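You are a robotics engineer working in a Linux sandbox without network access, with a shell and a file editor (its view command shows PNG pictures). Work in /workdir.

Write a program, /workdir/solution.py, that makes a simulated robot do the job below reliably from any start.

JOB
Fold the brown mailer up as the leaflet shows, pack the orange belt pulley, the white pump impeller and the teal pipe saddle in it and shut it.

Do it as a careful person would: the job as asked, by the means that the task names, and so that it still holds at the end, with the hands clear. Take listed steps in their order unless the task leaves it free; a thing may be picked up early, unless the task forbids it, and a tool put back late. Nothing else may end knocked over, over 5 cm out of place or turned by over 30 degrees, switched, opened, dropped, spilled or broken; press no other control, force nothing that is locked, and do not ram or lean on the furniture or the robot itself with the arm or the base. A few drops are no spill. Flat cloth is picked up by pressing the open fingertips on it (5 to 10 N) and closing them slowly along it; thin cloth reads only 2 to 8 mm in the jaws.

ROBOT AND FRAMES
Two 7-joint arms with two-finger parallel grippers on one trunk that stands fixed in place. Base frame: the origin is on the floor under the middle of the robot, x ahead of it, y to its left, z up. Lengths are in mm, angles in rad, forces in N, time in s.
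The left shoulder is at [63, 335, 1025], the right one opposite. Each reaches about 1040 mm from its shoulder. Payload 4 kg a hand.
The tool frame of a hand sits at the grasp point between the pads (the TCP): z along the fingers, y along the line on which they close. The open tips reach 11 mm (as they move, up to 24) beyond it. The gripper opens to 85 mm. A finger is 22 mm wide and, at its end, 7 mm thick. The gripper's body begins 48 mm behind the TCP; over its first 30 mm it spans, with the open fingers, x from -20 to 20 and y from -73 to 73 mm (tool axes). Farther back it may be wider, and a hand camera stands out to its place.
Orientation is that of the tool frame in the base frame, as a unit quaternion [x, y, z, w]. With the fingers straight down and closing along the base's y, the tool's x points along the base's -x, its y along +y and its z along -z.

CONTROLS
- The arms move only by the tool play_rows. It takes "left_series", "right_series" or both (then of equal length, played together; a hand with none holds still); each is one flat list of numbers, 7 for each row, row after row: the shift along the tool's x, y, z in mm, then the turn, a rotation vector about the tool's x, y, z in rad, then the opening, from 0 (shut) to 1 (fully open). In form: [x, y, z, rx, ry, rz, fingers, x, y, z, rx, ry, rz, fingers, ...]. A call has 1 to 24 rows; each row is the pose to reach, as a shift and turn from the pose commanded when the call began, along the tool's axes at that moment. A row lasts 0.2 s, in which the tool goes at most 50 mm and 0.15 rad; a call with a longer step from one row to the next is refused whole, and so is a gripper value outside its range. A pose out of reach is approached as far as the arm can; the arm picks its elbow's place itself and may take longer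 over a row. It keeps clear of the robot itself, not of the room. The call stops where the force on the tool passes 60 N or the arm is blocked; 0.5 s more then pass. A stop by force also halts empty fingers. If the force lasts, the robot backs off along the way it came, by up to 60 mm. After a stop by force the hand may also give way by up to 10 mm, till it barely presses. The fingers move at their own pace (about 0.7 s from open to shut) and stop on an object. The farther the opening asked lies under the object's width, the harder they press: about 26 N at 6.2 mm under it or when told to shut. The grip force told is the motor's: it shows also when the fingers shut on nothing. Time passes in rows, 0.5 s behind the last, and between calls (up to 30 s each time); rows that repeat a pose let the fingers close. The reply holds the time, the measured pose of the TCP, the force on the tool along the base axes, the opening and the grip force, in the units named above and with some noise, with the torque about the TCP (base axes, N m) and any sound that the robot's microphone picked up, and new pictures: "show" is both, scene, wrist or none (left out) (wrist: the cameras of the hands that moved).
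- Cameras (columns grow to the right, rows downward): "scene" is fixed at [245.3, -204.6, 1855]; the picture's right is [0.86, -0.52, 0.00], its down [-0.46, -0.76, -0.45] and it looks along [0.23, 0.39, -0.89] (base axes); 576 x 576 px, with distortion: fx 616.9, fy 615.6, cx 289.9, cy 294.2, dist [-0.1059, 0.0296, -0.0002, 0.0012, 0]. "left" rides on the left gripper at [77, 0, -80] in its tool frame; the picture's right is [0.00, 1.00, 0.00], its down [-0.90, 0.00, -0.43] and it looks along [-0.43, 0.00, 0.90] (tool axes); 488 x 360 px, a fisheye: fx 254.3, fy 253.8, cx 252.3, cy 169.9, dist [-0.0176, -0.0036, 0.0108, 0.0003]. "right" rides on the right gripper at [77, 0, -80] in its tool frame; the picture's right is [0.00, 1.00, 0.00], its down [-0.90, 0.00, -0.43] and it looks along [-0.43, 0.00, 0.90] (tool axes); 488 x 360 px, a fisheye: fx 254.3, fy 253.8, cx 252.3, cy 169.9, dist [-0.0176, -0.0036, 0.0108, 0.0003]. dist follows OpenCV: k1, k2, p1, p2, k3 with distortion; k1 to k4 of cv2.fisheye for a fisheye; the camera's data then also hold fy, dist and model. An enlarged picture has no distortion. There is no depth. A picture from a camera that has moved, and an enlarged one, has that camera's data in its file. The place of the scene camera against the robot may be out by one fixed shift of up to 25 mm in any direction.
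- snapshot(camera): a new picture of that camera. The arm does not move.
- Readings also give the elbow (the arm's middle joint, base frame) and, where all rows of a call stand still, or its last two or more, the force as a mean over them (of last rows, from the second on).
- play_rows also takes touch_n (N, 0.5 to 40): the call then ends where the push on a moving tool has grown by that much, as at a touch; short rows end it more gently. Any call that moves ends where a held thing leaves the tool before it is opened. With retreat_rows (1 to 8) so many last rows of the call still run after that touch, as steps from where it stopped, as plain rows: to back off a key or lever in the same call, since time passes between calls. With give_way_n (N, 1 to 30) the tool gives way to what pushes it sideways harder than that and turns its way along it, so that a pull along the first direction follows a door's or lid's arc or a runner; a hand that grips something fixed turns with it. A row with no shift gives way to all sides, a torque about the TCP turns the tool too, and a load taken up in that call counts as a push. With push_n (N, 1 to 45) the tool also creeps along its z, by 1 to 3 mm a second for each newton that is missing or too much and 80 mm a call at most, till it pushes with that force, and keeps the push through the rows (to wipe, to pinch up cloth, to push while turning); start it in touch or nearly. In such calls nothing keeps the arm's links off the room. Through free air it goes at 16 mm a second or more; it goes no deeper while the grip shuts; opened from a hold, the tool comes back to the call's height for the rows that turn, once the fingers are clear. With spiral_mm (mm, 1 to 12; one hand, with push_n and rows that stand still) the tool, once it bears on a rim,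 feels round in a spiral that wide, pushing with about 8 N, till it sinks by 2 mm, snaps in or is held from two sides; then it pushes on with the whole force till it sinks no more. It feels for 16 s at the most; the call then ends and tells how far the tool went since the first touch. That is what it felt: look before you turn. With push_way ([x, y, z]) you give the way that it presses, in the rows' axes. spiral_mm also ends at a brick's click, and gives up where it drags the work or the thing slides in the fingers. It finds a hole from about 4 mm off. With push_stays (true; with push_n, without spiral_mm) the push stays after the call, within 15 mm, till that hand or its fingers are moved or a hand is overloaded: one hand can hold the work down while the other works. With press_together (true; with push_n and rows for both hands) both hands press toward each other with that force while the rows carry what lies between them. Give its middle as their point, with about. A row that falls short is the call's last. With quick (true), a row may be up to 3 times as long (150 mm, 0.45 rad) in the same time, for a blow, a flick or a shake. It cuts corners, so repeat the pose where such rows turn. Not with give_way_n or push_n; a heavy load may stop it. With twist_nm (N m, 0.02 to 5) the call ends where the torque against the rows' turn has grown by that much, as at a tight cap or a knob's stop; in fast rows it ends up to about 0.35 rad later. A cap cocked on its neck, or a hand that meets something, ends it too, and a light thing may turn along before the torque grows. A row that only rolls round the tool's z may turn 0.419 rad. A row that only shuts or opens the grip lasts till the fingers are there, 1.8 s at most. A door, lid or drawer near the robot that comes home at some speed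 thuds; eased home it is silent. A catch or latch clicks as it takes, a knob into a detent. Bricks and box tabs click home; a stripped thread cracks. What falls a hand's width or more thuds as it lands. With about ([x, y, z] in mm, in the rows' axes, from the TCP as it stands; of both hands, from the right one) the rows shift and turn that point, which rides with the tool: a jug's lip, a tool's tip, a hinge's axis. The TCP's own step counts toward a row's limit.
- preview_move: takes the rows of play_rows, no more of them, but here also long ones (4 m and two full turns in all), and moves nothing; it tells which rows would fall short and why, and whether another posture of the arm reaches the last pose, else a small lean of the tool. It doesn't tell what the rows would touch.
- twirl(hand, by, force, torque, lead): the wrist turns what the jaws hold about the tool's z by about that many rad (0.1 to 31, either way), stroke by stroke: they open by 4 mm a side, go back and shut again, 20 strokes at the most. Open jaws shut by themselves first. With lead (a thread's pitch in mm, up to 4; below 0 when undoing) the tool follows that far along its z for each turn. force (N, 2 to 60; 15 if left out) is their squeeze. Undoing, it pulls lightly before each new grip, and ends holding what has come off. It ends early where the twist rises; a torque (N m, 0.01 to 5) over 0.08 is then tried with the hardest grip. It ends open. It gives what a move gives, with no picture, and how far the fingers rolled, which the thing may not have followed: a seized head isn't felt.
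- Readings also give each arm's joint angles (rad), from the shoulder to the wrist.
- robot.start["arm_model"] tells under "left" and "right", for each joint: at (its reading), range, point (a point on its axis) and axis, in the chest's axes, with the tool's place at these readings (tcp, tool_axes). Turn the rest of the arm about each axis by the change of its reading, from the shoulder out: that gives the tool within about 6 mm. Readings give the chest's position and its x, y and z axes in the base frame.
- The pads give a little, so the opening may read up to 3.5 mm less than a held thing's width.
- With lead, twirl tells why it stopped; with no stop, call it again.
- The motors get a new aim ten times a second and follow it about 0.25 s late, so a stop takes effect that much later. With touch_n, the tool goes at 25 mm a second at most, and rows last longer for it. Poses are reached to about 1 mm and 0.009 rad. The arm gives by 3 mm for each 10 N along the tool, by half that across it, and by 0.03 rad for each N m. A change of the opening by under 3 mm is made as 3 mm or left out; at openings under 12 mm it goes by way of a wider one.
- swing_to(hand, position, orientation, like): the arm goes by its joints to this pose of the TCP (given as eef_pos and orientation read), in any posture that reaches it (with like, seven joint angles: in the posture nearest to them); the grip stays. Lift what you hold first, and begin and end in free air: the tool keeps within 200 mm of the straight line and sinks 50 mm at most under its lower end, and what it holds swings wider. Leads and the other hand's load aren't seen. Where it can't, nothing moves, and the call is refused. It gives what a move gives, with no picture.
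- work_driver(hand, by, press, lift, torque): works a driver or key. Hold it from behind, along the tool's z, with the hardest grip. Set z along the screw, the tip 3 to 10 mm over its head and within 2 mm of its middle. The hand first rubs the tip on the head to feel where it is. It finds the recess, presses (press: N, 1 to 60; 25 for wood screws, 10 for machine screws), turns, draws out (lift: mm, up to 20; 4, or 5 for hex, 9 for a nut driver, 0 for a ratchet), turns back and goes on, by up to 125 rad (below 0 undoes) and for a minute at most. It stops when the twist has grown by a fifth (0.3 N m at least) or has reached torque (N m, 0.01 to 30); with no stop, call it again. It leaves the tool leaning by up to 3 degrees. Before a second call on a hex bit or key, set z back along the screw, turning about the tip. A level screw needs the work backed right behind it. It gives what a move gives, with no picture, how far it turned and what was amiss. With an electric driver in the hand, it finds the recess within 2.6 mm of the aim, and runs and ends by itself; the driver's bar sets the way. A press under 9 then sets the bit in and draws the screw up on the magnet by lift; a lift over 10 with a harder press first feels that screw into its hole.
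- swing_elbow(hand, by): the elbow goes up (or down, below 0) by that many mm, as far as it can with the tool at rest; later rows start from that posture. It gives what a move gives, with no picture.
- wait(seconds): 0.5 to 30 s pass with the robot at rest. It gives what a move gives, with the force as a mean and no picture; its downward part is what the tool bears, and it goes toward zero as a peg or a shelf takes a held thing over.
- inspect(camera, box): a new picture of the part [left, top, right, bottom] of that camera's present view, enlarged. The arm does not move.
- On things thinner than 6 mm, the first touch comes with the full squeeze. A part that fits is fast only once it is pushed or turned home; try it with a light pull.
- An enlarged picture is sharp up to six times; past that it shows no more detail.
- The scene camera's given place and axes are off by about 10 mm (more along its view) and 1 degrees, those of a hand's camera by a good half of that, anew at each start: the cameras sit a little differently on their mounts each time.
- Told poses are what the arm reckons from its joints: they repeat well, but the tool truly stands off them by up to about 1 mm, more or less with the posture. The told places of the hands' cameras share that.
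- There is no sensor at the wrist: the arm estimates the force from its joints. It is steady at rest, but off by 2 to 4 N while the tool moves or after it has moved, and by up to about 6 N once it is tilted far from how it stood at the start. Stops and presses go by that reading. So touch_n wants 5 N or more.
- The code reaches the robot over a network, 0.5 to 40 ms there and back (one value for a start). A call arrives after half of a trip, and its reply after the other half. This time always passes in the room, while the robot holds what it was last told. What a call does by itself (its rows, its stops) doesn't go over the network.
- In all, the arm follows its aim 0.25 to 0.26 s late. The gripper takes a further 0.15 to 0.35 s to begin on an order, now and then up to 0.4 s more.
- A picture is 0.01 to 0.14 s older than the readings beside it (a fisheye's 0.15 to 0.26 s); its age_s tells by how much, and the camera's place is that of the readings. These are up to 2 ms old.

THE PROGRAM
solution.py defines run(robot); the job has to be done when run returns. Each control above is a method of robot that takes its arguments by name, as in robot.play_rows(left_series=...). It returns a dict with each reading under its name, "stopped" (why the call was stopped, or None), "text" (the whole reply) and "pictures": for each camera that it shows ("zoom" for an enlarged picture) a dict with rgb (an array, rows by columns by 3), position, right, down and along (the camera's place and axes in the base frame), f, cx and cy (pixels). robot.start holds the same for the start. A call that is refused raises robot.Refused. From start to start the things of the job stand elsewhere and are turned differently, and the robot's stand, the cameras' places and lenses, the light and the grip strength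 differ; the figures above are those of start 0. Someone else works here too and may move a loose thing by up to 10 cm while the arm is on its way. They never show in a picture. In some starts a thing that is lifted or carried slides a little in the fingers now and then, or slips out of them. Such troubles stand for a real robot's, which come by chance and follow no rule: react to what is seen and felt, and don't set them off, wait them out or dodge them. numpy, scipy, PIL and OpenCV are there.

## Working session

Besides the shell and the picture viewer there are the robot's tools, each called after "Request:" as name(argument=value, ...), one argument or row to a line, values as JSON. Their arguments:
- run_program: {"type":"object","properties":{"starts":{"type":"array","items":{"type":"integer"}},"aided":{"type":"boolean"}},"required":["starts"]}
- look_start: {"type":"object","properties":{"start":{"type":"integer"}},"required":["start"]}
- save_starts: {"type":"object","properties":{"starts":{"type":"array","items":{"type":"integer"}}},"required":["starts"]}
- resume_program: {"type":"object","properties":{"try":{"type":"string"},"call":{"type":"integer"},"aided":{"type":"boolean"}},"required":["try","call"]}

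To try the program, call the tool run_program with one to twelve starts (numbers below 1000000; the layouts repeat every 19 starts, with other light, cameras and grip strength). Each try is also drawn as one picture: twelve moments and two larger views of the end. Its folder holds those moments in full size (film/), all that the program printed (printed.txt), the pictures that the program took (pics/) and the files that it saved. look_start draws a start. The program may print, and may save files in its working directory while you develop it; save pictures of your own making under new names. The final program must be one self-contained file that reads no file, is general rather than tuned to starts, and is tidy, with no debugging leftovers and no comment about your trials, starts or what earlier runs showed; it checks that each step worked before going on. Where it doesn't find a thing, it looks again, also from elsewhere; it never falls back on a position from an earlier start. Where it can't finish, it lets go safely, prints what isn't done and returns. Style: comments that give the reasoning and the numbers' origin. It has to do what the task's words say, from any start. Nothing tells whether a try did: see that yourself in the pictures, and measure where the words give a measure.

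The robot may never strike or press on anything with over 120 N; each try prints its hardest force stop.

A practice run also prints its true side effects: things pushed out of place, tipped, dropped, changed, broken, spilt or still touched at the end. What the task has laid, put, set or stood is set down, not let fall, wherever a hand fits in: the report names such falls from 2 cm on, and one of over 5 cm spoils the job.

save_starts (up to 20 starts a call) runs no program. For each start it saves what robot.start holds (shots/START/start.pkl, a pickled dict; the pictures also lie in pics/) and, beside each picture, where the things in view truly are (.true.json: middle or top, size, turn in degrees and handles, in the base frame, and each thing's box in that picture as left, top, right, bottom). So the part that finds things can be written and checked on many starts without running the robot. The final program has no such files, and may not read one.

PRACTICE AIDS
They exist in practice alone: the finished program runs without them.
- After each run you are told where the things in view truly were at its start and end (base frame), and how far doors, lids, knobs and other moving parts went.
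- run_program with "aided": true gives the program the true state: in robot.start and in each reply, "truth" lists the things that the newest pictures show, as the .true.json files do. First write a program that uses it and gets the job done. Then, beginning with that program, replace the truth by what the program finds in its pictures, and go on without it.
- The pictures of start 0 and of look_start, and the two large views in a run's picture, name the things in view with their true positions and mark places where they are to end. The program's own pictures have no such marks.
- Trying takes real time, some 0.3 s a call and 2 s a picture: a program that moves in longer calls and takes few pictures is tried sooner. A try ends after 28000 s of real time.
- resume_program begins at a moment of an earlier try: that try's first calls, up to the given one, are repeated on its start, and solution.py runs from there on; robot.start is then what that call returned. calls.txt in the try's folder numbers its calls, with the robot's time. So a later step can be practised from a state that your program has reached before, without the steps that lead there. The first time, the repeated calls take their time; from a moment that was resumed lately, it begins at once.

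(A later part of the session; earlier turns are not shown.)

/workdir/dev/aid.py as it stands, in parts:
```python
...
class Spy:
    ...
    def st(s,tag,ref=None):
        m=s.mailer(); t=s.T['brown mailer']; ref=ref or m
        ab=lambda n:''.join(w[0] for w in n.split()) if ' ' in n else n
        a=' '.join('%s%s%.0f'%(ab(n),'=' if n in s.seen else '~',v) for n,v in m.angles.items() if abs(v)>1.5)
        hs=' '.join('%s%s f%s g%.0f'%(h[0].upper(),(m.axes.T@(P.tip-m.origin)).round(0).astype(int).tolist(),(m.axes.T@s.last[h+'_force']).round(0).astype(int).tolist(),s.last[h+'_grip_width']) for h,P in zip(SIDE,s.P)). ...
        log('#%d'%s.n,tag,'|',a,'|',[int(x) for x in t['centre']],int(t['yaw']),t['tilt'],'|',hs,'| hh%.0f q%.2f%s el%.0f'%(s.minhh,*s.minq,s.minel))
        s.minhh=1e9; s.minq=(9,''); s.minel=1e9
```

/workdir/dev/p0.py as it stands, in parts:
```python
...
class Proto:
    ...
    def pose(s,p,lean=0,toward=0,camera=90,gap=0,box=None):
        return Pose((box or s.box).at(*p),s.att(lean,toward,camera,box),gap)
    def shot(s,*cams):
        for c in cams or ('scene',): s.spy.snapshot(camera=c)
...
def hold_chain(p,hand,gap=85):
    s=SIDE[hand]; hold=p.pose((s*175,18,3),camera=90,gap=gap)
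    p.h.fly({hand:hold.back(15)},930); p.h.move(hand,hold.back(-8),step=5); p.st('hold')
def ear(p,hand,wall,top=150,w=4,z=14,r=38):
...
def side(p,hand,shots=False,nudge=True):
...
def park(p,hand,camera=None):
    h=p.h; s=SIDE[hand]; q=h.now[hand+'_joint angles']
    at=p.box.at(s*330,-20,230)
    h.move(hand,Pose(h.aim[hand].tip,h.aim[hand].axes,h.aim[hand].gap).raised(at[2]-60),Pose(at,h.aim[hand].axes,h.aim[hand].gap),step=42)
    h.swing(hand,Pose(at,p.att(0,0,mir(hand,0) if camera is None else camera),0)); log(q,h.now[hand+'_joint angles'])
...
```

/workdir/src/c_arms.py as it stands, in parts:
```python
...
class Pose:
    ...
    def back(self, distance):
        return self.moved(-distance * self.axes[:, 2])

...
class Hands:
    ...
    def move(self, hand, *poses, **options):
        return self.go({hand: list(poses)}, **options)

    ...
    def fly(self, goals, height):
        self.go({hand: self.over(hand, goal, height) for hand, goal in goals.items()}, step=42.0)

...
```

```bash
cd /workdir && cat dev/p0.py dev/e16.py dev/aid.py mk.sh lg.sh cat.py
```

```text
# ---- dev: prototype helpers
class Proto:
    def __init__(s,robot,n0=0,gaps=None):
        s.spy=Spy(robot,n0); s.h=Hands(s.spy); s.st=s.spy.st
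        for k,g in (gaps or {}).items(): s.h.take_reading(k,g)
        if 'brown mailer' not in s.spy.T: s.spy.snapshot(camera='scene')
        s.see()
    def see(s): s.box=s.spy.mailer(); return s.box
    def att(s,lean,toward,camera,box=None):
        y=(box or s.box).yaw; return attitude(lean,toward+y,camera+y)
    def pose(s,p,lean=0,toward=0,camera=90,gap=0,box=None):
        return Pose((box or s.box).at(*p),s.att(lean,toward,camera,box),gap)
    def shot(s,*cams):
        for c in cams or ('scene',): s.spy.snapshot(camera=c)
def hinged(pose,point,axis,deg):
    R=turn(np.array(axis)*deg*DEG); return Pose(point+R@(pose.tip-point),R@pose.axes,pose.gap)
def wall_axes(box,a,side):
    """fingers along a front wall standing at a degrees, leaning sideways in its plane; camera to the left"""
    d=box.axes@np.array([0,-np.cos(a*DEG),np.sin(a*DEG)]); u=box.axes[:,0]
    z=-(d*np.cos(side*DEG)+u*np.sin(side*DEG)); x=-(u*np.cos(side*DEG)-d*np.sin(side*DEG))
    return np.array([x,np.cross(z,x),z]).T
def tip_against(point,normal,axes,gap=0):
    """closed fingertip whose foremost corner/edge along normal lies at point"""
    off=sum(axes[:,i]*np.clip(4*(axes[:,i]@normal),-1,1)*w for i,w in ((0,FINGER_X),(1,FINGER_Y)))
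    reach=abs(axes[:,0]@normal)*FINGER_X+abs(axes[:,1]@normal)*FINGER_Y
    return Pose(point-off-normal*(reach-off@normal),axes,gap)
def mir(hand,a): return a if hand=='right' else 180-a
def hold_chain(p,hand,gap=85):
    s=SIDE[hand]; hold=p.pose((s*175,18,3),camera=90,gap=gap)
    p.h.fly({hand:hold.back(15)},930); p.h.move(hand,hold.back(-8),step=5); p.st('hold')
def ear(p,hand,wall,top=150,w=4,z=14,r=38):
    h=p.h; s=SIDE[hand]; b=p.see(); name=f'{hand} {wall} ear'; sv=1 if wall=='back' else -1
    A=p.att(55,mir(hand,0),90)
    def at(a):
        m=b.bent({name:a}); n=m.frame(name)[0][:,2]
        return tip_against(m.on(name,s*(EAR_U+r),sv*(FLOOR_V+z),-1.5),n,A)
    out=b.axes[:,0]*s
    a00=b.angles[name]-20; s0=at(a00); h.fly({hand:s0.moved(out*45+UP*15)},830)
    h.move(hand,s0,step=15)
    for a0,a1 in ((a00,100),(100,top)):
        h.move(hand,*[at(a) for a in span(a0,a1,10)],step=10); p.st(name+' %d'%a1)
    h.wait(w)
    h.move(hand,*[at(a) for a in span(top,65,10)],at(65).moved(out*50+UP*15),step=10); p.st('rel')
def side(p,hand,shots=False,nudge=True):
    h=p.h; s=SIDE[hand]; o=OTHER[hand]; b=p.see()
    grip=p.pose((-s*45,-FLOOR_V,38),18,mir(o,0),mir(o,0),gap=64)
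    h.fly({o:grip.back(50)},860); h.move(o,grip,step=15); h.move(o,*[grip.jaws(g) for g in (50,40,30,20,10,0,0,0)]); p.st('pinched')
    grip=grip.jaws(0)
    if nudge:
        T=lambda v,z:p.pose((s*50,v,z),20,mir(hand,0),90)
        h.fly({hand:T(165,175)},1000); h.move(hand,T(110,195),T(40,205),step=20); p.st('nudged'); h.move(hand,T(100,200),T(100,260),step=20); p.st('unnudged')
        h.fly({hand:p.pose((s*262,0,200),20,mir(hand,0),-90)},1000)
    roll=lambda a:hinged(grip,b.at(-s*FLOOR_U,0,1.5),-s*b.axes[:,1],a)
    def P(u,z,lean,gap):
        A=p.att(lean,mir(hand,0),-90); m=b.axes@np.array([-s*np.cos(lean*DEG),0,np.sin(lean*DEG)])
        return Pose(b.at(s*u,0,z)+m*gap/2,A,gap)
    h.go({o:[roll(12)],hand:h.over(hand,P(262,12,55,0),850)},step=40); p.st('lifted')
    h.move(hand,P(212,12,55,0),step=15); p.st('under')
    h.go({o:[roll(6),roll(0).moved(-UP*1)],hand:[P(205,25,55,0),P(190,35,55,0)]},step=8); p.st('down')
    h.move(hand,P(165,42,55,0),P(140,44,55,0),P(124,40,55,0),step=8); p.st('raised')
    h.move(hand,*[P(124-g*0.3,40,55,g) for g in (10,20,30,40,50,60,64,64)],step=8); p.st('opened')
    h.move(hand,P(91,45,55,64),step=6,loose=True); p.st('up')
    if shots: p.shot(hand)
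    h.move(hand,P(91,42,25,60),step=6,loose=True); p.st('25')
    h.move(hand,P(91,38,0,52),step=6,loose=True); p.st('0')
    if shots: p.shot(hand)
    h.move(hand,P(91,30,0,48),*[P(90.5,30,0,g) for g in (42,36,30,30)],step=6,loose=True); p.st('g30')
    h.move(hand,*[P(90,z,0,g) for g,z in ((26,32),(22,33),(18,34),(18,34))],step=6,loose=True); p.st('g18')
    h.move(hand,*[P(90,35,0,g) for g in (14,14,14)],step=6,loose=True); p.st('g14')
    q=P(90,35,0,10).jaws(0); h.move(hand,q,q,q,q,loose=True); p.st('shut')
    if shots: p.shot(hand)
    h.move(hand,q.jaws(30),q.jaws(30),q.jaws(30),q.jaws(30).back(60)); p.st('open')
    h.move(o,grip.jaws(30),grip.jaws(30),grip.jaws(30),grip.jaws(30).back(60)); p.st('free')
def hold_chain2(p,hand,u=192):
    s=SIDE[hand]; hold=p.pose((s*u,0,3),camera=mir(hand,0),gap=60)
    p.h.fly({hand:hold.back(15)},930); p.h.move(hand,hold.back(-8),step=5); p.st('hold')
def overbend(p,wall,top,A,u,w=3,r=52):
    h=p.h; b=p.see(); sv=1 if wall=='back' else -1
    def at(a):
        m=b.bent({wall:a}); return tip_against(m.on(wall,u,sv*(FLOOR_V+r),-1.5),m.frame(wall)[0][:,2],A)
    a0=b.angles[wall]-14
    h.fly({'right':at(a0).back(70)},900); h.move('right',at(a0),step=15); p.st('pre')
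    for a0,a1 in ((a0,90),(90,130),(130,145),(145,top)):
        h.move('right',*[at(a) for a in span(a0,a1,8)],step=10); p.st(wall+'%d'%a1)
    h.wait(w); p.shot()
    h.move('right',*[at(a) for a in span(top,70,8)],at(70).back(70),step=10); p.st('rel')
def park(p,hand,camera=None):
    h=p.h; s=SIDE[hand]; q=h.now[hand+'_joint angles']
    at=p.box.at(s*330,-20,230)
    h.move(hand,Pose(h.aim[hand].tip,h.aim[hand].axes,h.aim[hand].gap).raised(at[2]-60),Pose(at,h.aim[hand].axes,h.aim[hand].gap),step=42)
    h.swing(hand,Pose(at,p.att(0,0,mir(hand,0) if camera is None else camera),0)); log(q,h.now[hand+'_joint angles'])
def ear_pinch(p,o):
    h=p.h; b=p.see(); s=SIDE[o]
    G=lambda z,g:p.pose((s*85.5,1.5,z),12,-90,-90,gap=g)
    h.fly({o:G(110,30)},900); h.move(o,G(26,30),step=15); h.move(o,G(26,0),G(26,0),G(26,0),G(26,0)); p.st('ears pinched'); p.shot(o)
    for z in (18,10,4):
        h.move(o,G(z,0),step=3,loose=True); p.st('drag%d'%z)
    p.shot(o)
    return G(6,0)
def side2(p,hand,grip):
    h=p.h; s=SIDE[hand]; o=OTHER[hand]; b=p.see()
    roll=lambda a:hinged(grip,b.at(-s*FLOOR_U,0,1.5),-s*b.axes[:,1],a)
    def P(u,z,lean,gap):
        A=p.att(lean,mir(hand,0),-90); A=turn(b.axes[:,0]*10*DEG)@A; m=b.axes@np.array([-s*np.cos(lean*DEG),0,np.sin(lean*DEG)])
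        return Pose(b.at(s*u,-3,z)+m*gap/2,A,gap)
    h.go({o:[roll(12)],hand:h.over(hand,P(262,12,55,0),850)},step=40); p.st('lifted')
    h.move(hand,P(212,12,55,0),step=15); p.st('under')
    h.go({o:[roll(6),roll(0).moved(-UP*2)],hand:[P(205,25,55,0),P(190,35,55,0)]},step=8); p.st('down')
    h.move(hand,P(165,42,55,0),P(140,44,55,0),P(124,40,55,0),step=8); p.st('raised')
    k=dict(step=6,loose=True)
    h.move(hand,*[P(124-g*0.3,40,55,g) for g in (10,20,30,40,50,60,64,64)],**k); p.st('opened')
    h.move(hand,P(91,45,55,64),**k); p.st('up')
    h.move(hand,P(91,42,25,60),**k); p.st('25')
    h.move(hand,P(91,38,0,52),**k); p.st('0')
    h.move(hand,P(91,30,0,48),*[P(90.5,30,0,g) for g in (42,36,30,30)],**k); p.st('g30')
    h.move(hand,*[P(90,z,0,g) for g,z in ((26,28),(22,26),(18,24),(18,24))],**k); p.st('g18')
    h.move(hand,*[P(90,22,0,g) for g in (14,14,14)],**k); p.st('g14')
    q=P(90,22,0,10).jaws(0); h.move(hand,q,q,q,q,**k); p.st('shut')
    p.shot(hand)
    h.move(hand,q.jaws(30),q.jaws(30),q.jaws(30),q.jaws(30).back(80),**k); p.st('open')
    h.move(o,grip.jaws(30),grip.jaws(30),grip.jaws(30),grip.jaws(30).back(90)); p.st('free')
def hold_chain3(p,hand,u=190):
    s=SIDE[hand]; hold=p.pose((s*u,0,3),camera=mir(hand,0),gap=76)
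    p.h.fly({hand:hold.back(15)},930); p.h.move(hand,hold.back(-12),step=5); p.st('hold')
def overbend2(p,top,u=0,w=3,r=78):
    h=p.h; b=p.see(); wall='back'
    def at(a):
        A=p.att(np.interp(a,[70,140],[55,0]),42,90)
        m=b.bent({wall:a}); return tip_against(m.on(wall,u,FLOOR_V+r,-1.5),m.frame(wall)[0][:,2],A)
    a0=b.angles[wall]-12
    side=b.axes@[150,0,10]; h.fly({'right':at(a0).moved(side)},900); h.move('right',at(a0),step=25); p.st('pre')
    for a0,a1 in ((a0,90),(90,130),(130,150),(150,top-6),(top-6,top)):
        h.move('right',*[at(a) for a in span(a0,a1,8)],step=10); p.st(wall+'%d'%a1)
    h.wait(w); p.shot()
    h.move('right',*[at(a) for a in span(top,75,8)],at(75).moved(side),step=10); p.st('rel')
def run(robot):
    p=Proto(robot,56,{'right':0,'left':76}); h=p.h
    h.aim['left']=h.aim['left'].back(-11)
    h.move('right',h.aim['right'].moved([0,-60,100]))
    overbend(p,'front',142,p.att(42,-65,180),-30,r=60,w=15)
    for wall in ('front','back'): ear(p,'right',wall,160)
    h.move('left',h.aim['left'].back(60))
    park(p,'right',90)
    hold_chain(p,'right')
    for wall in ('front','back'): ear(p,'left',wall,160)
    h.move('right',h.aim['right'].back(60)); p.shot(); p.st('end')
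    park(p,'right',90)
    h.fly({'right':p.pose((300,0,200),0,0,-90)},900)
    side(p,'right',nudge=False)

# ---- dev: truth and logging
import pickle
np.set_printoptions(precision=1, suppress=True, linewidth=200)
LOG=open('log.txt','w')
def log(*a): print(*a,file=LOG,flush=True)
def short_name(n):
    n=n.replace('brown mailer ','')
    return {'front wall':'front','back wall':'back','tuck flap':'tuck'}.get(n,n.replace('lid wing','wing').replace('outer wall','outer').replace('wall top','top').replace('inner wall','inner'))
class Spy:
    def __init__(s,robot,n0=0):
        s.r=robot; s.Refused=robot.Refused; s.start=dict(robot.start); s.T={}; s.seen=set(); s.n=n0; s.last=robot.start; s.minhh=1e9; s.minq=(9,''); s.minel=1e9
        if 'arm_model' not in s.start: s.start.update(MODEL)
        s.note(s.start)
    def note(s,r):
        if r.get('truth'): s.seen=set()
        for t in r.get('truth') or []: s.T[short_name(t['name'])]=t; s.seen.add(short_name(t['name']))
        if 'left_eef_pos' in r:
            s.last=r; P=[]
            for h in SIDE:
                ax=Rotation.from_quat(r[h+'_orientation']).as_matrix(); g=min(85,r[h+'_grip_width'])
                P.append(Pose(r[h+'_eef_pos']+ax[:,2]*finger_reach(g),ax,g))
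                q=np.array(r[h+'_joint angles']); lim=np.array(MODEL['arm_model'][h]['range'])
                mg=np.minimum(q-lim[:,0],lim[:,1]-q); s.minq=min(s.minq,(mg.min(),h[0]+str(mg.argmin()+1))); s.minel=min(s.minel,r[h+'_elbow'][2])
            s.P=P; s.minhh=min(s.minhh,hh_dist(*P))
            ex=[x for x in r['text'].split('\n') if not x.startswith(('clock','left_','right_','chest','left joints','right joints')) and 'as much as was asked' not in x]
            if ex: log('   #%d'%s.n,' '.join(ex)[:230])
        return r
    def __getattr__(s,name):
        def f(**k):
            s.n+=1
            return s.note(getattr(s.r,name)(**k))
        return f
    def mailer(s):
        T=s.T; m=T['brown mailer']; A={n:T[n]['now'] for n in CREASES if n in T}
        return Mailer([m['centre'][0],m['centre'][1],740.],m['yaw'],A)
    def st(s,tag,ref=None):
        m=s.mailer(); t=s.T['brown mailer']; ref=ref or m
        ab=lambda n:''.join(w[0] for w in n.split()) if ' ' in n else n
        a=' '.join('%s%s%.0f'%(ab(n),'=' if n in s.seen else '~',v) for n,v in m.angles.items() if abs(v)>1.5)
        hs=' '.join('%s%s f%s g%.0f'%(h[0].upper(),(m.axes.T@(P.tip-m.origin)).round(0).astype(int).tolist(),(m.axes.T@s.last[h+'_force']).round(0).astype(int).tolist(),s.last[h+'_grip_width']) for h,P in zip(SIDE,s.P)).replace(', ',',')
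        log('#%d'%s.n,tag,'|',a,'|',[int(x) for x in t['centre']],int(t['yaw']),t['tilt'],'|',hs,'| hh%.0f q%.2f%s el%.0f'%(s.minhh,*s.minq,s.minel))
        s.minhh=1e9; s.minq=(9,''); s.minel=1e9
#!/bin/bash
cat src/[a-y]_*.py dev/model.py dev/geo.py dev/aid.py "$@" > solution.py; python3 -m py_compile solution.py
#!/bin/bash
d=$(ls -d runs/* | tail -1); echo $d $(date +%T); cat $d/log.txt
import sys,glob,cv2,numpy as np
# usage: cat.py run pattern cols size
run=sys.argv[1]
if run=='-': run=sorted(glob.glob('runs/*'))[-1]
elif not run.startswith('runs'): run=glob.glob('runs/%03d_*'%int(run))[0]
fs=sorted(sum([glob.glob(f'{run}/pics/{p}.png') for p in sys.argv[2].split(',')],[]))
cols=int(sys.argv[3]); w=int(sys.argv[4])
ims=[]
for f in fs:
    im=cv2.imread(f); im=(255*(im/255.)**0.75).astype(np.uint8); im=cv2.resize(im,(w,int(w*im.shape[0]/im.shape[1])),interpolation=cv2.INTER_AREA if w<im.shape[1] else cv2.INTER_CUBIC); cv2.putText(im,f.split('/')[-1][:-4],(5,15),0,0.5,(0,255,255),1); ims.append(im)
h=max(i.shape[0] for i in ims); ims=[cv2.copyMakeBorder(i,0,h-i.shape[0],0,0,0) for i in ims]
while len(ims)%cols: ims.append(ims[0]*0)
cv2.imwrite('pics/v.png',np.vstack([np.hstack(ims[i:i+cols]) for i in range(0,len(ims),cols)])); print(len(fs))
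```

```bash
cd /workdir && ./lg.sh | cut -c1-330; cat runs/039_start15/calls.txt | tail -12 | cut -c1-200; cat dev/e5.py dev/e7.py dev/e10.py dev/geo.py dev/cam.py dev/load.py
```

```text
runs/039_start15 03:20:00
   #56 taken
#60 pre | front=36 back=96 lid=8 rbe~-36 lbe=-36 | [439, 157, 742] -92 0 | R[-22,-112,17] f[-1,2,-3] g0 L[-190,3,2] f[1,-3,21] g80 | hh148 q0.48l4 el1159
#61 front90 | front=88 back=96 lid=8 rbe~-36 lbe=-36 lo=3 | [439, 157, 748] -92 4 | R[-35,-60,60] f[0,-4,-2] g0 L[-190,3,2] f[1,-3,21] g80 | hh114 q0.48l4 el1321
#62 front130 | front=126 back=95 lid=8 rbe~-36 lbe=-36 | [441, 157, 742] -91 0 | R[-42,-22,51] f[-1,-3,-2] g0 L[-190,4,2] f[1,-3,21] g80 | hh78 q0.48l4 el1309
#63 front145 | front=137 back=95 lid=8 rfe=-2 rbe~-36 lfe=-3 lbe=-36 | [444, 157, 741] -91 0 | R[-42,-11,45] f[-1,-5,1] g0 L[-189,2,2] f[3,-2,21] g80 | hh66 q0.47l4 el1304
#64 front142 | front=136 back=95 lid=8 rfe=-3 rbe~-36 lfe=-3 lbe=-36 | [444, 157, 741] -91 0 | R[-41,-11,46] f[-4,-2,1] g0 L[-189,1,2] f[3,-3,21] g80 | hh66 q0.47l4 el1304
#67 rel | front=81 back=95 lid=8 rbe~-36 lbe=-36 | [444, 157, 742] -91 0 | R[-13,-127,106] f[-2,0,-2] g0 L[-189,1,2] f[2,-3,21] g80 | hh66 q0.47l4 el1304
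#70 right front ear 100 | front~81 back~95 lid~8 rfe=99 rbe=-36 lbe=-36 | [444, 157, 742] -91 0 | R[85,-10,16] f[1,-2,-2] g0 L[-189,1,2] f[2,-3,21] g80 | hh235 q0.23r4 el1053
#71 right front ear 160 | front=73 back=95 lid~8 rfe=159 rbe=-36 lbe=-36 | [444, 157, 742] -91 0 | R[51,-29,16] f[-1,1,-2] g0 L[-189,1,2] f[2,-3,21] g80 | hh207 q0.47l4 el1081
#73 rel | front~73 back~95 lid~8 rfe=92 rbe=-36 lbe=-36 | [444, 157, 742] -91 0 | R[156,-31,31] f[-2,1,-2] g0 L[-189,1,2] f[2,-3,21] g80 | hh207 q0.38r4 el1081
#76 right back ear 100 | front~73 back~95 lid~8 rfe=92 rbe=97 lbe=-36 | [443, 157, 741] -91 0 | R[85,6,8] f[1,1,0] g0 L[-189,2,2] f[2,-2,21] g80 | hh239 q0.47l4 el1104
#77 right back ear 160 | front~73 back=86 lid~8 rfe=92 rbe=156 lbe=-36 | [444, 157, 742] -91 0 | R[53,25,10] f[0,-3,-3] g0 L[-190,1,2] f[2,-2,21] g80 | hh212 q0.47l4 el1117
#79 rel | front~73 back~86 lid~8 rfe=92 rbe=90 lbe=-36 | [444, 157, 742] -91 0 | R[156,28,23] f[0,-1,-3] g0 L[-190,1,2] f[2,-2,21] g80 | hh212 q0.47l4 el1116
   #80 stopped in row 3 (left hand): the held thing left the tool; the commanded pose is now the measured one
69 196.2 s play_rows
70 200.4 s play_rows
71 202.4 s play_rows
72 206.9 s wait
73 211.7 s play_rows
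74 213.9 s play_rows
75 215.2 s play_rows
76 219.3 s play_rows
77 221.4 s play_rows
78 225.9 s wait
79 230.0 s play_rows
80 230.8 s play_rows
def run(robot):
    p=Proto(robot); h=p.h; EDGE=316
    for hand,s in SIDE.items(): h.swing(hand,Pose([420,-s*250+100,1000],attitude(0,0,s*60),0))
    p.see()
    cage=lambda u,z,box=None:{hand:p.pose((s*u,124.5,z),camera=90,box=box) for hand,s in SIDE.items()}
    h.fly(cage(138,15),860)
    h.go({k:[v,cage(123.5,-1.5)[k]] for k,v in cage(138,-1.5).items()},step=5); p.st('caged')
    b0=p.box; goal=np.array([EDGE+120-24,160,740.])
    way=[cage(123.5,-1.5,Mailer(b0.origin+(goal-b0.origin)*k,b0.yaw+(-90-b0.yaw)*k)) for k in np.linspace(0,1,11)]
    h.go({k:[w[k] for w in way] for k in SIDE},step=10); p.st('dragged'); p.see()
    h.go({k:[v,v.moved(UP*60)] for k,v in cage(130,0).items()},step=20)
    hold=p.pose((-30,0,3),camera=90)
    A=wall_axes(p.box,65,12); n=p.box.bent({'front':65}).frame('front')[0][:,2]; d=p.box.axes@np.array([0,-np.cos(65*DEG),np.sin(65*DEG)])
    def lift(a,deep,gap,off=0):
        e=p.box.bent({'front':a}).on('front',35,-120,-1.5)
        return Pose(e-d*deep+n*(gap/2-off),A,gap)
    h.fly({'right':lift(0,13,50,7).back(40),'left':hold.back(10)},830); p.st('ready')
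    h.move('left',hold.back(-6),step=5)
    h.move('right',lift(0,13,50,7),lift(0,13,50,0),step=8); p.st('under'); p.shot('scene','right')
    for a0,a1 in ((0,20),(20,45),(45,65)):
        h.move('right',*[lift(a,np.interp(a,[0,65],[13,32]),np.interp(a,[0,65],[50,16])) for a in span(a0,a1,6)],step=8); p.st('lift%d'%a1)
    h.move('right',lift(65,32,0,-1.5),step=3); h.move('right',*[h.aim['right']]*3); p.st('pinch'); p.shot('scene','right')
    h.move('left',h.aim['left'].back(90)); p.st('off')
def run(robot):
    p=Proto(robot,21,{'right':0,'left':0}); h=p.h
    b0=p.box; grip=h.aim['right']; f0=b0.angles['front']
    b=Mailer([360,160,740],-90,b0.angles)
    R=b.axes@b0.axes.T; grip=Pose(b.origin+R@(grip.tip-b0.origin),R@grip.axes,0)
    hold=p.pose((-35,240,6),25,170,90,box=b)
    h.fly({'left':hold.back(15)},830)
    h.move('right',grip,step=12); p.st('carried')
    h.move('left',hold.moved(-UP*9),step=5); p.st('hold')
    ax=-b.axes[:,0]
    def walk(phi,psi): return hinged(hinged(grip,b.at(0,-FLOOR_V,1.5),ax,psi-phi-f0),b.at(0,FLOOR_V,1.5),ax,phi)
    for a0,a1 in ((0,15),(15,30),(30,60),(60,90),(90,120),(120,139)):
        h.move('right',*[walk(a,f0+0.38*a) for a in span(a0,a1,6)],step=10); p.st('walk%d'%a1)
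    p.shot('scene')
    h.wait(15); p.st('w15')
    h.move('right',*[walk(a,f0+0.38*139) for a in span(139,84,6)],step=10); p.st('back84')
    h.move('left',h.aim['left'].back(30),h.aim['left'].back(30).moved([0,200,100])); p.st('off')
    h.move('right',*[walk(a,np.interp(a,[0,84],[85,f0+0.38*139])) for a in span(84,0,6)],step=10); p.st('down')
    h.move('right',h.aim['right'].moved([80,0,0]),step=12); p.st('carried')
    h.move('right',*[hinged(h.aim['right'],b.at(0,-FLOOR_V+80,1.5),ax,a) for a in (-10,-20,-30,-40)],step=12); p.st('relax')
    h.move('right',h.aim['right'].jaws(30),h.aim['right'].jaws(30),h.aim['right'].jaws(30).back(60)); p.st('free')
    p.shot('scene')
def run(robot):
    p=Proto(robot,40,{'right':30,'left':0}); h=p.h
    hold_chain(p,'left'); b=p.see()
    A=p.att(42,-65,180)
    def at(a):
        m=b.bent({'front':a}); return tip_against(m.on('front',-30,-FLOOR_V-52,-1.5),m.frame('front')[0][:,2],A)
    a0=b.angles['front']-12
    h.fly({'right':at(a0).moved(b.axes@[0,-25,0])},830); p.st('pre')
    for a0,a1 in ((a0,90),(90,120),(120,143)):
        h.move('right',*[at(a) for a in span(a0,a1,8)],step=10); p.st('front%d'%a1)
    h.wait(4)
    h.move('right',*[at(a) for a in span(143,65,8)],at(65).back(40),step=10); p.st('rel'); p.shot()
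    for wall in ('front','back'): ear(p,'right',wall)
    p.shot()
    h.move('left',h.aim['left'].back(60))
    hold_chain(p,'right')
    for wall in ('front','back'): ear(p,'left',wall)
    h.move('right',h.aim['right'].back(60)); p.st('end'); p.shot()

# ---- dev: collision model
def hand_spheres(P):
    w=P.gap; t=finger_reach(w); S=[]
    def seg(a,b,r,n):
        for k in np.linspace(0,1,n): S.append((*(np.array(a,float)*(1-k)+np.array(b,float)*k),r))
    a=np.arctan2(37,44)-np.arcsin((w/2-5.5)/57.5)
    dy,dz=30.6+31.5*np.cos(a)+4.1*np.sin(a),-83.5+31.5*np.sin(a)-4.1*np.cos(a)
    for s in (1,-1):
        for x in (-7.7,0,7.7): seg((x,s*(w/2+3.3),t-3.3),(x,s*(w/2+3.3),t-37),3.3,8)
        for x in (-7,7):
            seg((x,s*(w/2+7.5),t-44.5),(x,s*(w/2+25.5),t-51),6.5,4)
            seg((x,s*(w/2+25.5),t-51),(x,s*dy,dz),7,7)
        for x in (-13.5,13.5): seg((x,s*(w/2+7.5),t-44.5),(x,s*13.2,-77.5),6,8)
        seg((0,s*dy,dz),(0,s*30,-84),10,4)
        seg((0,s*15,-63),(0,s*24,-85),16,3)
    seg((0,0,-108),(0,0,-140),38,3); seg((0,0,-170),(0,0,-310),44,6)
    seg((83,0,-92),(83,0,-92),21,1); seg((65,0,-105),(40,0,-115),12,3)
    seg((55,-28,-165),(55,28,-165),23,4); seg((-45,0,-125),(-45,0,-125),20,1)
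    S=np.array(S); return S[:,:3]@P.axes.T+P.tcp,S[:,3],S[:,2]>t-38
def hh_dist(A,B):
    a,ra,_=hand_spheres(A); b,rb,_=hand_spheres(B)
    return (np.linalg.norm(a[:,None]-b[None],axis=2)-ra[:,None]-rb[None]).min()
def hm_dist(P,m,skip=(),table=True):
    """least clearance of hand to panels; pads are ignored for panels in skip"""
    c,r,pad=hand_spheres(P); out={}
    for n in PANELS:
        R,t=m.frame(n); l=(c-t)@R; poly=np.array(PANELS[n][3],np.float32)
        d2=np.array([max(0,-cv2.pointPolygonTest(poly,(float(x),float(y)),True)) for x,y in l[:,:2]])
        d=np.hypot(d2,np.maximum(0,np.abs(l[:,2])-1.5))-r
        if n in skip: d=d[~pad]
        out[n]=d.min()
    out['table']=(c[:,2]-r-m.origin[2])[~pad].min()
    return out
def worst(d,n=2): return ' '.join('%s %.0f'%(k,v) for k,v in sorted(d.items(),key=lambda x:x[1])[:n])
def draw(m,poses,size=420,az=-60,el=25,scale=1.0,centre=(0,20,90)):
    view=m.axes@np.array([np.cos(el*DEG)*np.cos(az*DEG),np.cos(el*DEG)*np.sin(az*DEG),np.sin(el*DEG)])
    ex=unit(np.cross(UP,view)); ey=np.cross(view,ex); c0=m.at(*centre)
    pr=lambda P:np.stack([(P-c0)@ex*scale+size/2,size/2-(P-c0)@ey*scale],-1)
    im=np.full((size,size,3),235,np.uint8); zb=np.full((size,size),-1e9); yy,xx=np.mgrid[:size,:size]
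    X=(xx-size/2)/scale; Y=(size/2-yy)/scale
    for n in PANELS:
        o=m.outline(n); nn=m.frame(n)[0][:,2]; k=np.zeros((size,size),np.uint8); q=pr(o).round().astype(np.int32)
        cv2.fillPoly(k,[q],1); cv2.polylines(k,[q],True,2)
        den=nn@view; den=den if abs(den)>0.02 else 0.02
        z=np.clip(((o[0]-c0)@nn-X*(ex@nn)-Y*(ey@nn))/den,((o-c0)@view).min(),((o-c0)@view).max()); ok=(k>0)&(z>zb); zb[ok]=z[ok]
        im[ok]=np.array([110,160,210])*(0.6+0.4*abs(nn@unit([0.3,-0.4,0.8]))); im[ok&(k==2)]=(20,40,80)
    for P,col in zip(poses,((200,120,60),(60,160,60))):
        c,r,pad=hand_spheres(P)
        for ci,ri in zip(c,r):
            d=ri*ri-(X-(ci-c0)@ex)**2-(Y-(ci-c0)@ey)**2; z=np.sqrt(np.maximum(d,0)); ok=(d>0)&(z+(ci-c0)@view>zb)
            zb[ok]=(z+(ci-c0)@view)[ok]; im[ok]=np.array(col)*(0.5+0.5*z[ok]/ri)[:,None]
    return im
import numpy as np, cv2
def project(pic, P):
    P=np.asarray(P,float)-pic['position']
    x,y,z=P@pic['right'],P@pic['down'],P@pic['along']
    m=pic.get('model'); fx=pic['f']; fy=pic.get('fy',fx)
    if m=='fisheye':
        r=np.hypot(x,y)+1e-9; t=np.arctan2(r,z); k=pic['dist']; t2=t*t
        s=t*(1+t2*(k[0]+t2*(k[1]+t2*(k[2]+t2*k[3]))))/r
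        a,b=x*s,y*s
    else:
        a,b=x/z,y/z
        if m=='radial':
            k=pic['dist']; r2=a*a+b*b; s=1+r2*(k[0]+r2*(k[1]+r2*k[4]))
            a,b=a*s+2*k[2]*a*b+k[3]*(r2+2*a*a), b*s+k[2]*(r2+2*b*b)+2*k[3]*a*b
    return np.stack([a*fx+pic['cx'],b*fy+pic['cy']],-1)
def ortho(pic,O,ex,ey,xr,yr,s):
    xs=np.arange(xr[0],xr[1],1/s); ys=np.arange(yr[1],yr[0],-1/s)
    X,Y=np.meshgrid(xs,ys)
    uv=project(pic,O+X[...,None]*ex+Y[...,None]*ey).astype(np.float32)
    return cv2.remap(pic['rgb'],uv[...,0],uv[...,1],cv2.INTER_CUBIC)
def grid(im,xr,yr,s,st=10,lab=20):
    im=im.copy(); ov=im.copy()
    for x in range(int(np.ceil(xr[0]/st)*st),int(xr[1]),st):
        c=int((x-xr[0])*s); cv2.line(ov,(c,0),(c,im.shape[0]),(0,255,255),1)
    for y in range(int(np.ceil(yr[0]/st)*st),int(yr[1]),st):
        c=int((yr[1]-y)*s); cv2.line(ov,(0,c),(im.shape[1],c),(0,255,255),1)
    im=cv2.addWeighted(im,0.8,ov,0.2,0)
    for x in range(int(np.ceil(xr[0]/lab)*lab),int(xr[1]),lab):
        cv2.putText(im,str(x),(int((x-xr[0])*s),12),0,0.4,(255,255,0),1)
    for y in range(int(np.ceil(yr[0]/lab)*lab),int(yr[1]),lab):
        cv2.putText(im,str(y),(0,int((yr[1]-y)*s)),0,0.4,(255,255,0),1)
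    return im
import glob
for f in sorted(glob.glob('src/[a-y]_*.py'))+['dev/model.py','dev/geo.py']: exec(compile(open(f).read(),f,'exec'))
import pickle,json,time,sys
np.set_printoptions(precision=1, suppress=True, linewidth=200)
```

View /workdir/start0/pics/000_scene.png

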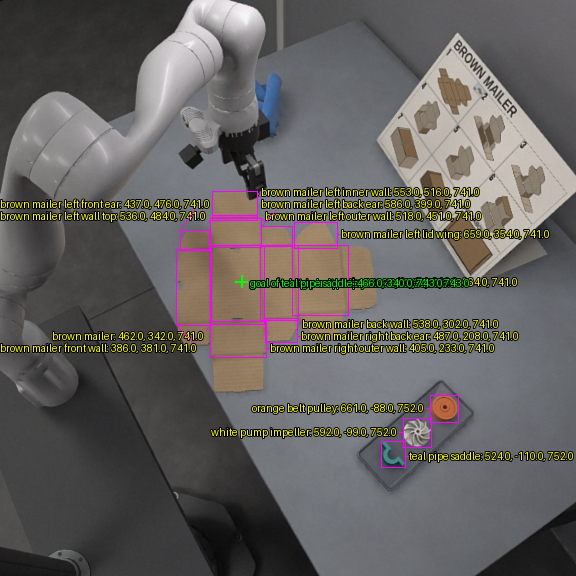

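```bash
cd /workdir && cat > dev/e17.py <<'EOF'
def run(robot):
    p=Proto(robot,79,{'right':0,'left':76}); h=p.h
    h.move('left',h.aim['left'].back(60),loose=True)
    park(p,'right',90)
    hold_chain(p,'right')
    for wall in ('front','back'): ear(p,'left',wall,160)
    h.move('right',h.aim['right'].back(60),loose=True); p.shot(); p.st('end')
    park(p,'right',90)
    h.fly({'right':p.pose((300,0,200),0,0,-90)},900)
    side(p,'right',shots=True,nudge=True)
    p.shot()
EOF
./mk.sh dev/p0.py dev/e17.py
```

```text
(no output)
```

Request:
resume_program(
  try="runs/039_start15",
  call=79,
  aided=true,
)

```text
start 15: the program ran to its end; ended at 368 s after 54 calls; force stops 0; side effects: parcel right inner is still touched; picture: runs/040_start15/film.png
truly, at the start (base frame, mm): brown mailer middle [479.0, 160.0, 741.0], turned -87.0 degrees; orange belt pulley middle [561.0, -141.0, 752.0], turned -89.0 degrees; brown mailer inside top [483.0, 160.0, 743.0], turned -87.0 degrees; white pump impeller middle [631.0, -139.0, 752.0], turned -89.0 degrees; teal pipe saddle middle [701.0, -137.0, 752.0], turned -89.0 degrees; brown mailer left outer wall middle [472.0, 282.0, 741.0], turned to -0.0 degrees (shut 90.0, open 0.0); brown mailer left back ear middle [556.0, 272.0, 741.0], turned to 0.0 degrees (shut 90.0, open 0.0); brown mailer back wall middle [564.0, 165.0, 741.0], turned to -0.0 degrees (shut 90.0, open 0.0); brown mailer left wall top middle [469.0, 320.0, 741.0], turned to -0.0 degrees (shut 90.0, open 0.0); brown mailer left front ear middle [389.0, 262.0, 741.0], turned to -0.0 degrees (shut 90.0, open 0.0); brown mailer front wall middle [394.0, 155.0, 741.0], turned to 0.0 degrees (shut 90.0, open 0.0);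 grey order tray middle [631.0, -139.0, 744.0], turned -89.0 degrees; brown mailer left inner wall middle [467.0, 356.0, 741.0], turned to -0.0 degrees (shut 90.0, open 0.0); brown mailer right inner wall middle [491.0, -36.0, 741.0], turned to -0.0 degrees (shut 90.0, open 0.0); brown mailer left lid wing middle [642.0, 272.0, 741.0], turned to 0.0 degrees (shut 90.0, open 0.0); brown mailer lid middle [648.0, 170.0, 741.0], turned to -0.0 degrees (shut 90.0, open 0.0)
truly, at the end (base frame, mm): brown mailer middle [447.0, 168.0, 741.0], turned -91.0 degrees; orange belt pulley middle [561.0, -141.0, 752.0], turned -89.0 degrees; brown mailer inside top [451.0, 168.0, 743.0], turned -91.0 degrees; white pump impeller middle [631.0, -139.0, 752.0], turned -89.0 degrees; teal pipe saddle middle [701.0, -137.0, 752.0], turned -89.0 degrees; brown mailer right inner wall middle [446.0, 87.0, 829.0], turned to 8.0 degrees (shut 90.0, open 0.0); brown mailer right wall top middle [445.0, 58.0, 808.0], turned to 66.6 degrees (shut 90.0, open 0.0); brown mailer right lid wing middle [498.0, 65.0, 859.0], turned to 0.7 degrees (shut 90.0, open 0.0); brown mailer right outer wall middle [445.0, 68.0, 773.0], turned to 69.1 degrees (shut 90.0, open 0.0); brown mailer right front ear middle [412.0, 83.0, 777.0], turned to 88.8 degrees (shut 90.0, open 0.0); brown mailer left front ear middle [414.0, 253.0, 777.0], turned to 92.8 degrees (shut 90.0, open 0.0); brown mailer front wall middle [390.0, 169.0, 775.0], turned to 81.2 degrees (shut 90.0, open 0.0); brown mailer lid middle [500.0, 167.0, 859.0], turned to 6.6 degrees (shut 90.0, open 0.0); brown mailer left lid wing middle [502.0, 269.0, 859.0], turned to 0.1 degrees (shut 90.0, open 0.0); brown mailer left back ear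 middle [479.0, 252.0, 775.0], turned to 91.5 degrees (shut 90.0, open 0.0); brown mailer tuck flap middle [496.0, 167.0, 939.0], turned to -0.1 degrees (shut 90.0, open 0.0)
truly, parts that move: brown mailer left outer wall turns from 90 (shut) to 0 (open) degrees: -0 at the start, -0 to 9 on the way, 0.2 at the end; brown mailer left back ear turns from 90 (shut) to 0 (open) degrees: 0 at the start, -35.9 to 158.1 on the way, 91.5 at the end; brown mailer back wall turns from 90 (shut) to 0 (open) degrees: -0 at the start, -0 to 95.6 on the way, 86.8 at the end; brown mailer left wall top turns from 90 (shut) to 0 (open) degrees: -0 at the start, -0.7 to 0.1 on the way, -0.2 at the end; brown mailer left front ear turns from 90 (shut) to 0 (open) degrees: -0 at the start, -3.3 to 160.9 on the way, 92.8 at the end; brown mailer front wall turns from 90 (shut) to 0 (open) degrees: 0 at the start, 0 to 137.3 on the way, 81.2 at the end; brown mailer left inner wall turns from 90 (shut) to 0 (open) degrees: -0 at the start, -0 to 0.8 on the way, 0.5 at the end; brown mailer right inner wall turns from 90 (shut) to 0 (open) degrees: -0 at the start, -0.1 to 19.7 on the way, 8 at the end
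```

```bash
cd /workdir && ./lg.sh | cut -c1-300
```

```text
runs/040_start15 03:25:23
   #80 stopped in row 3 (left hand): the held thing left the tool; the commanded pose is now the measured one
[-0.44, 1.262, -0.899, 1.951, 2.433, -0.183, -2.4] [-0.019, 0.304, -0.553, 1.724, 0.164, 1.166, -0.599]
#86 hold | front~73 back~86 lid~8 rfe=92 rbe=90 lbe=-36 | [443, 157, 742] -91 0 | R[175,18,3] f[5,-7,13] g86 L[-189,2,60] f[0,1,-2] g76 | hh241 q0.46r7 el1157
#89 left front ear 100 | front~73 back~86 lid~8 rfe=92 rbe=90 lfe=98 lbe=-36 | [445, 157, 742] -91 0 | R[174,16,3] f[4,-5,13] g86 L[-84,-15,21] f[-1,0,-2] g0 | hh184 q0.48l4 el1189
#90 left front ear 160 | front=72 back=86 lid~8 rfe=92 rbe=90 lfe=161 lbe=-36 | [444, 157, 742] -91 0 | R[174,17,3] f[4,-5,13] g86 L[-49,-32,20] f[-1,3,-2] g0 | hh152 q0.51l4 el1185
#92 rel | front~72 back~86 lid~8 rfe=91 rbe=90 lfe=93 lbe=-36 | [444, 157, 742] -91 0 | R[174,17,3] f[4,-5,13] g86 L[-156,-35,34] f[1,2,-1] g0 | hh152 q0.51l4 el1184
#95 left back ear 100 | front~72 back~86 lid~8 rfe=91 rbe=90 lfe=93 lbe=97 | [444, 157, 742] -91 0 | R[174,17,3] f[4,-5,14] g86 L[-85,7,13] f[-1,1,-1] g0 | hh184 q0.68l4 el1165
#96 left back ear 160 | front~72 back=82 lid~8 rfe=91 rbe=90 lfe=93 lbe=158 | [444, 157, 742] -91 0 | R[174,17,3] f[4,-5,14] g86 L[-53,27,13] f[1,2,1] g0 | hh153 q0.70l4 el1172
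#98 rel | front~72 back~82 lid~8 rfe=91 rbe=90 lfe=93 lbe=92 | [444, 157, 742] -91 0 | R[174,17,3] f[4,-5,14] g86 L[-157,30,27] f[1,2,-1] g0 | hh153 q0.70l4 el1172
#100 end | front~72 back~82 lid~8 rfe=91 rbe=90 lfe~93 lbe=92 | [444, 157, 741] -91 0 | R[175,17,56] f[0,-1,0] g85 L[-157,30,27] f[2,2,-1] g0 | hh266 q0.87l4 el1184
[0.41, 0.782, -0.407, 1.606, 0.374, 0.834, -0.986] [0.003, 0.3, -0.527, 1.724, 0.164, 1.166, -0.597]
#108 pinched | front=90 back=82 lid=8 rfe=91 rbe=90 lfe=93 lbe=92 | [446, 159, 741] -91 0 | R[302,-1,200] f[0,-4,1] g0 L[-42,-53,39] f[1,0,2] g3 | hh281 q0.32l4 el1184
#111 nudged | front=90 back=93 lid=8 rfe=91 rbe~90 lfe=93 lbe=92 | [445, 159, 741] -91 0 | R[52,38,205] f[0,-2,-1] g0 L[-42,-52,39] f[1,0,3] g3 | hh105 q0.33l4 el1276
#112 unnudged | front=90 back=93 lid=8 rfe=91 rbe=90 lfe=93 lbe=92 | [445, 159, 741] -91 0 | R[53,99,258] f[-1,-2,1] g0 L[-42,-52,39] f[1,0,3] g3 | hh163 q0.33l4 el1336
#115 lifted | front=90 back=92 lid=8 rfe=91 rbe~90 lfe=93 lbe=92 lo=9 | [444, 163, 756] -91 9 | R[267,-1,11] f[0,1,-1] g0 L[-47,-52,46] f[0,0,0] g3 | hh279 q0.33l4 el1021
#116 under | front=90 back=92 lid=8 rfe~91 rbe~90 lfe=93 lbe=92 lo=9 | [444, 163, 756] -91 9 | R[218,-1,12] f[-1,-2,-1] g0 L[-47,-51,46] f[0,1,0] g3 | hh260 q0.33l4 el1052
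#117 down | front=90 back=91 lid=7 rfe~91 rbe~90 ro=16 rt=12 ri=9 lfe=93 lbe=92 | [445, 164, 742] -90 0 | R[200,-4,36] f[7,1,-2] g0 L[-41,-51,38] f[-6,-2,1] g3 | hh231 q0.33l4 el1084
#118 raised | front=90 back=89 lid~7 rfe=91 rbe=90 ro=48 rt=12 ri=5 lfe=93 lbe=92 | [445, 168, 742] -90 0 | R[139,-3,45] f[11,-2,10] g0 L[-37,-52,37] f[-5,0,3] g3 | hh168 q0.33l4 el1131
#119 opened | front=90 back=88 lid~7 rfe=91 rbe=90 ro=90 rt=6 lfe=93 lbe=92 lo=4 | [445, 165, 747] -90 4 | R[95,-3,66] f[4,0,-3] g66 L[-38,-51,38] f[0,1,4] g3 | hh111 q0.33l4 el1162
#120 up | front=90 back=88 lid~7 rfe=91 rbe=90 ro=90 rt=11 ri=6 lfe=93 lbe=92 lo=4 | [445, 165, 748] -90 4 | R[83,-3,71] f[3,0,-2] g67 L[-38,-51,39] f[-1,1,5] g3 | hh100 q0.33l4 el1170
#122 25 | front=90 back=88 lid=7 rfe=91 rbe=90 ro=90 rt=44 ri=11 lfe=93 lbe=92 | [445, 170, 742] -90 1 | R[79,-2,57] f[2,-2,2] g65 L[-34,-52,36] f[-2,0,-2] g3 | hh80 q0.33l4 el1265
#123 0 | front=92 back=87 lid=7 rfe=91 rbe=90 ro=89 rt=75 ri=16 lfe=93 lbe=92 | [446, 176, 742] -84 0 | R[85,-10,45] f[3,-1,7] g59 L[-34,-50,36] f[-3,0,-3] g6 | hh56 q0.32l4 el1251
#125 g30 | front=92 back=87 lid~7 rfe=91 rbe=90 ro=88 rt=74 ri=20 lfe=93 lbe=92 | [446, 169, 742] -87 0 | R[78,-8,44] f[-6,-4,18] g42 L[-34,-50,36] f[6,4,-4] g4 | hh54 q0.33l4 el1254
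#126 g18 | front=89 back=87 lid~7 rfe=89 rbe=89 ro=84 rt=91 ri=15 lfe=93 lbe=92 | [447, 168, 742] -90 1 | R[88,-6,39] f[-4,-4,6] g35 L[-34,-52,37] f[3,3,-3] g3 | hh60 q0.32l4 el1255
   #127 stopped in row 3 (right hand): the held thing left the tool; the commanded pose is now the measured one
#128 g14 | front=89 back=87 lid~7 rfe=89 rbe=88 ro=83 rt=90 ri=16 lfe=93 lbe=92 | [447, 167, 742] -90 1 | R[90,-6,39] f[-4,-4,5] g35 L[-34,-52,37] f[3,2,-2] g3 | hh62 q0.32l4 el1256
#129 shut | front=89 back=87 lid~7 rfe=89 rbe=88 ro=83 rt=90 ri=17 lfe=93 lbe=92 | [447, 167, 743] -90 1 | R[91,-5,40] f[-5,-3,5] g35 L[-34,-52,37] f[4,2,-2] g3 | hh63 q0.32l4 el1256
#131 open | front=89 back~87 lid=7 rfe=89 rbe=88 ro=66 rt=65 ri=8 lfe=93 lbe=92 | [446, 167, 742] -91 1 | R[95,-2,95] f[0,-2,1] g32 L[-33,-52,37] f[1,1,-2] g3 | hh57 q0.32l4 el1283
#132 free | front=81 back~87 lid=7 rfe=89 rbe=88 ro=69 rt=67 ri=8 lfe=93 lbe=92 | [447, 168, 741] -91 0 | R[96,-3,95] f[0,-2,1] g30 L[-51,-54,96] f[1,1,-1] g30 | hh84 q0.37l4 el1282
```

```bash
cd /workdir && ls runs/040_start15/pics | head -30; python3 cat.py - '*' 3 480
```

```text
137_scene.json
137_scene.png
161_right.json
161_right.png
164_right.json
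164_right.png
170_right.json
170_right.png
174_scene.json
174_scene.png
5
```

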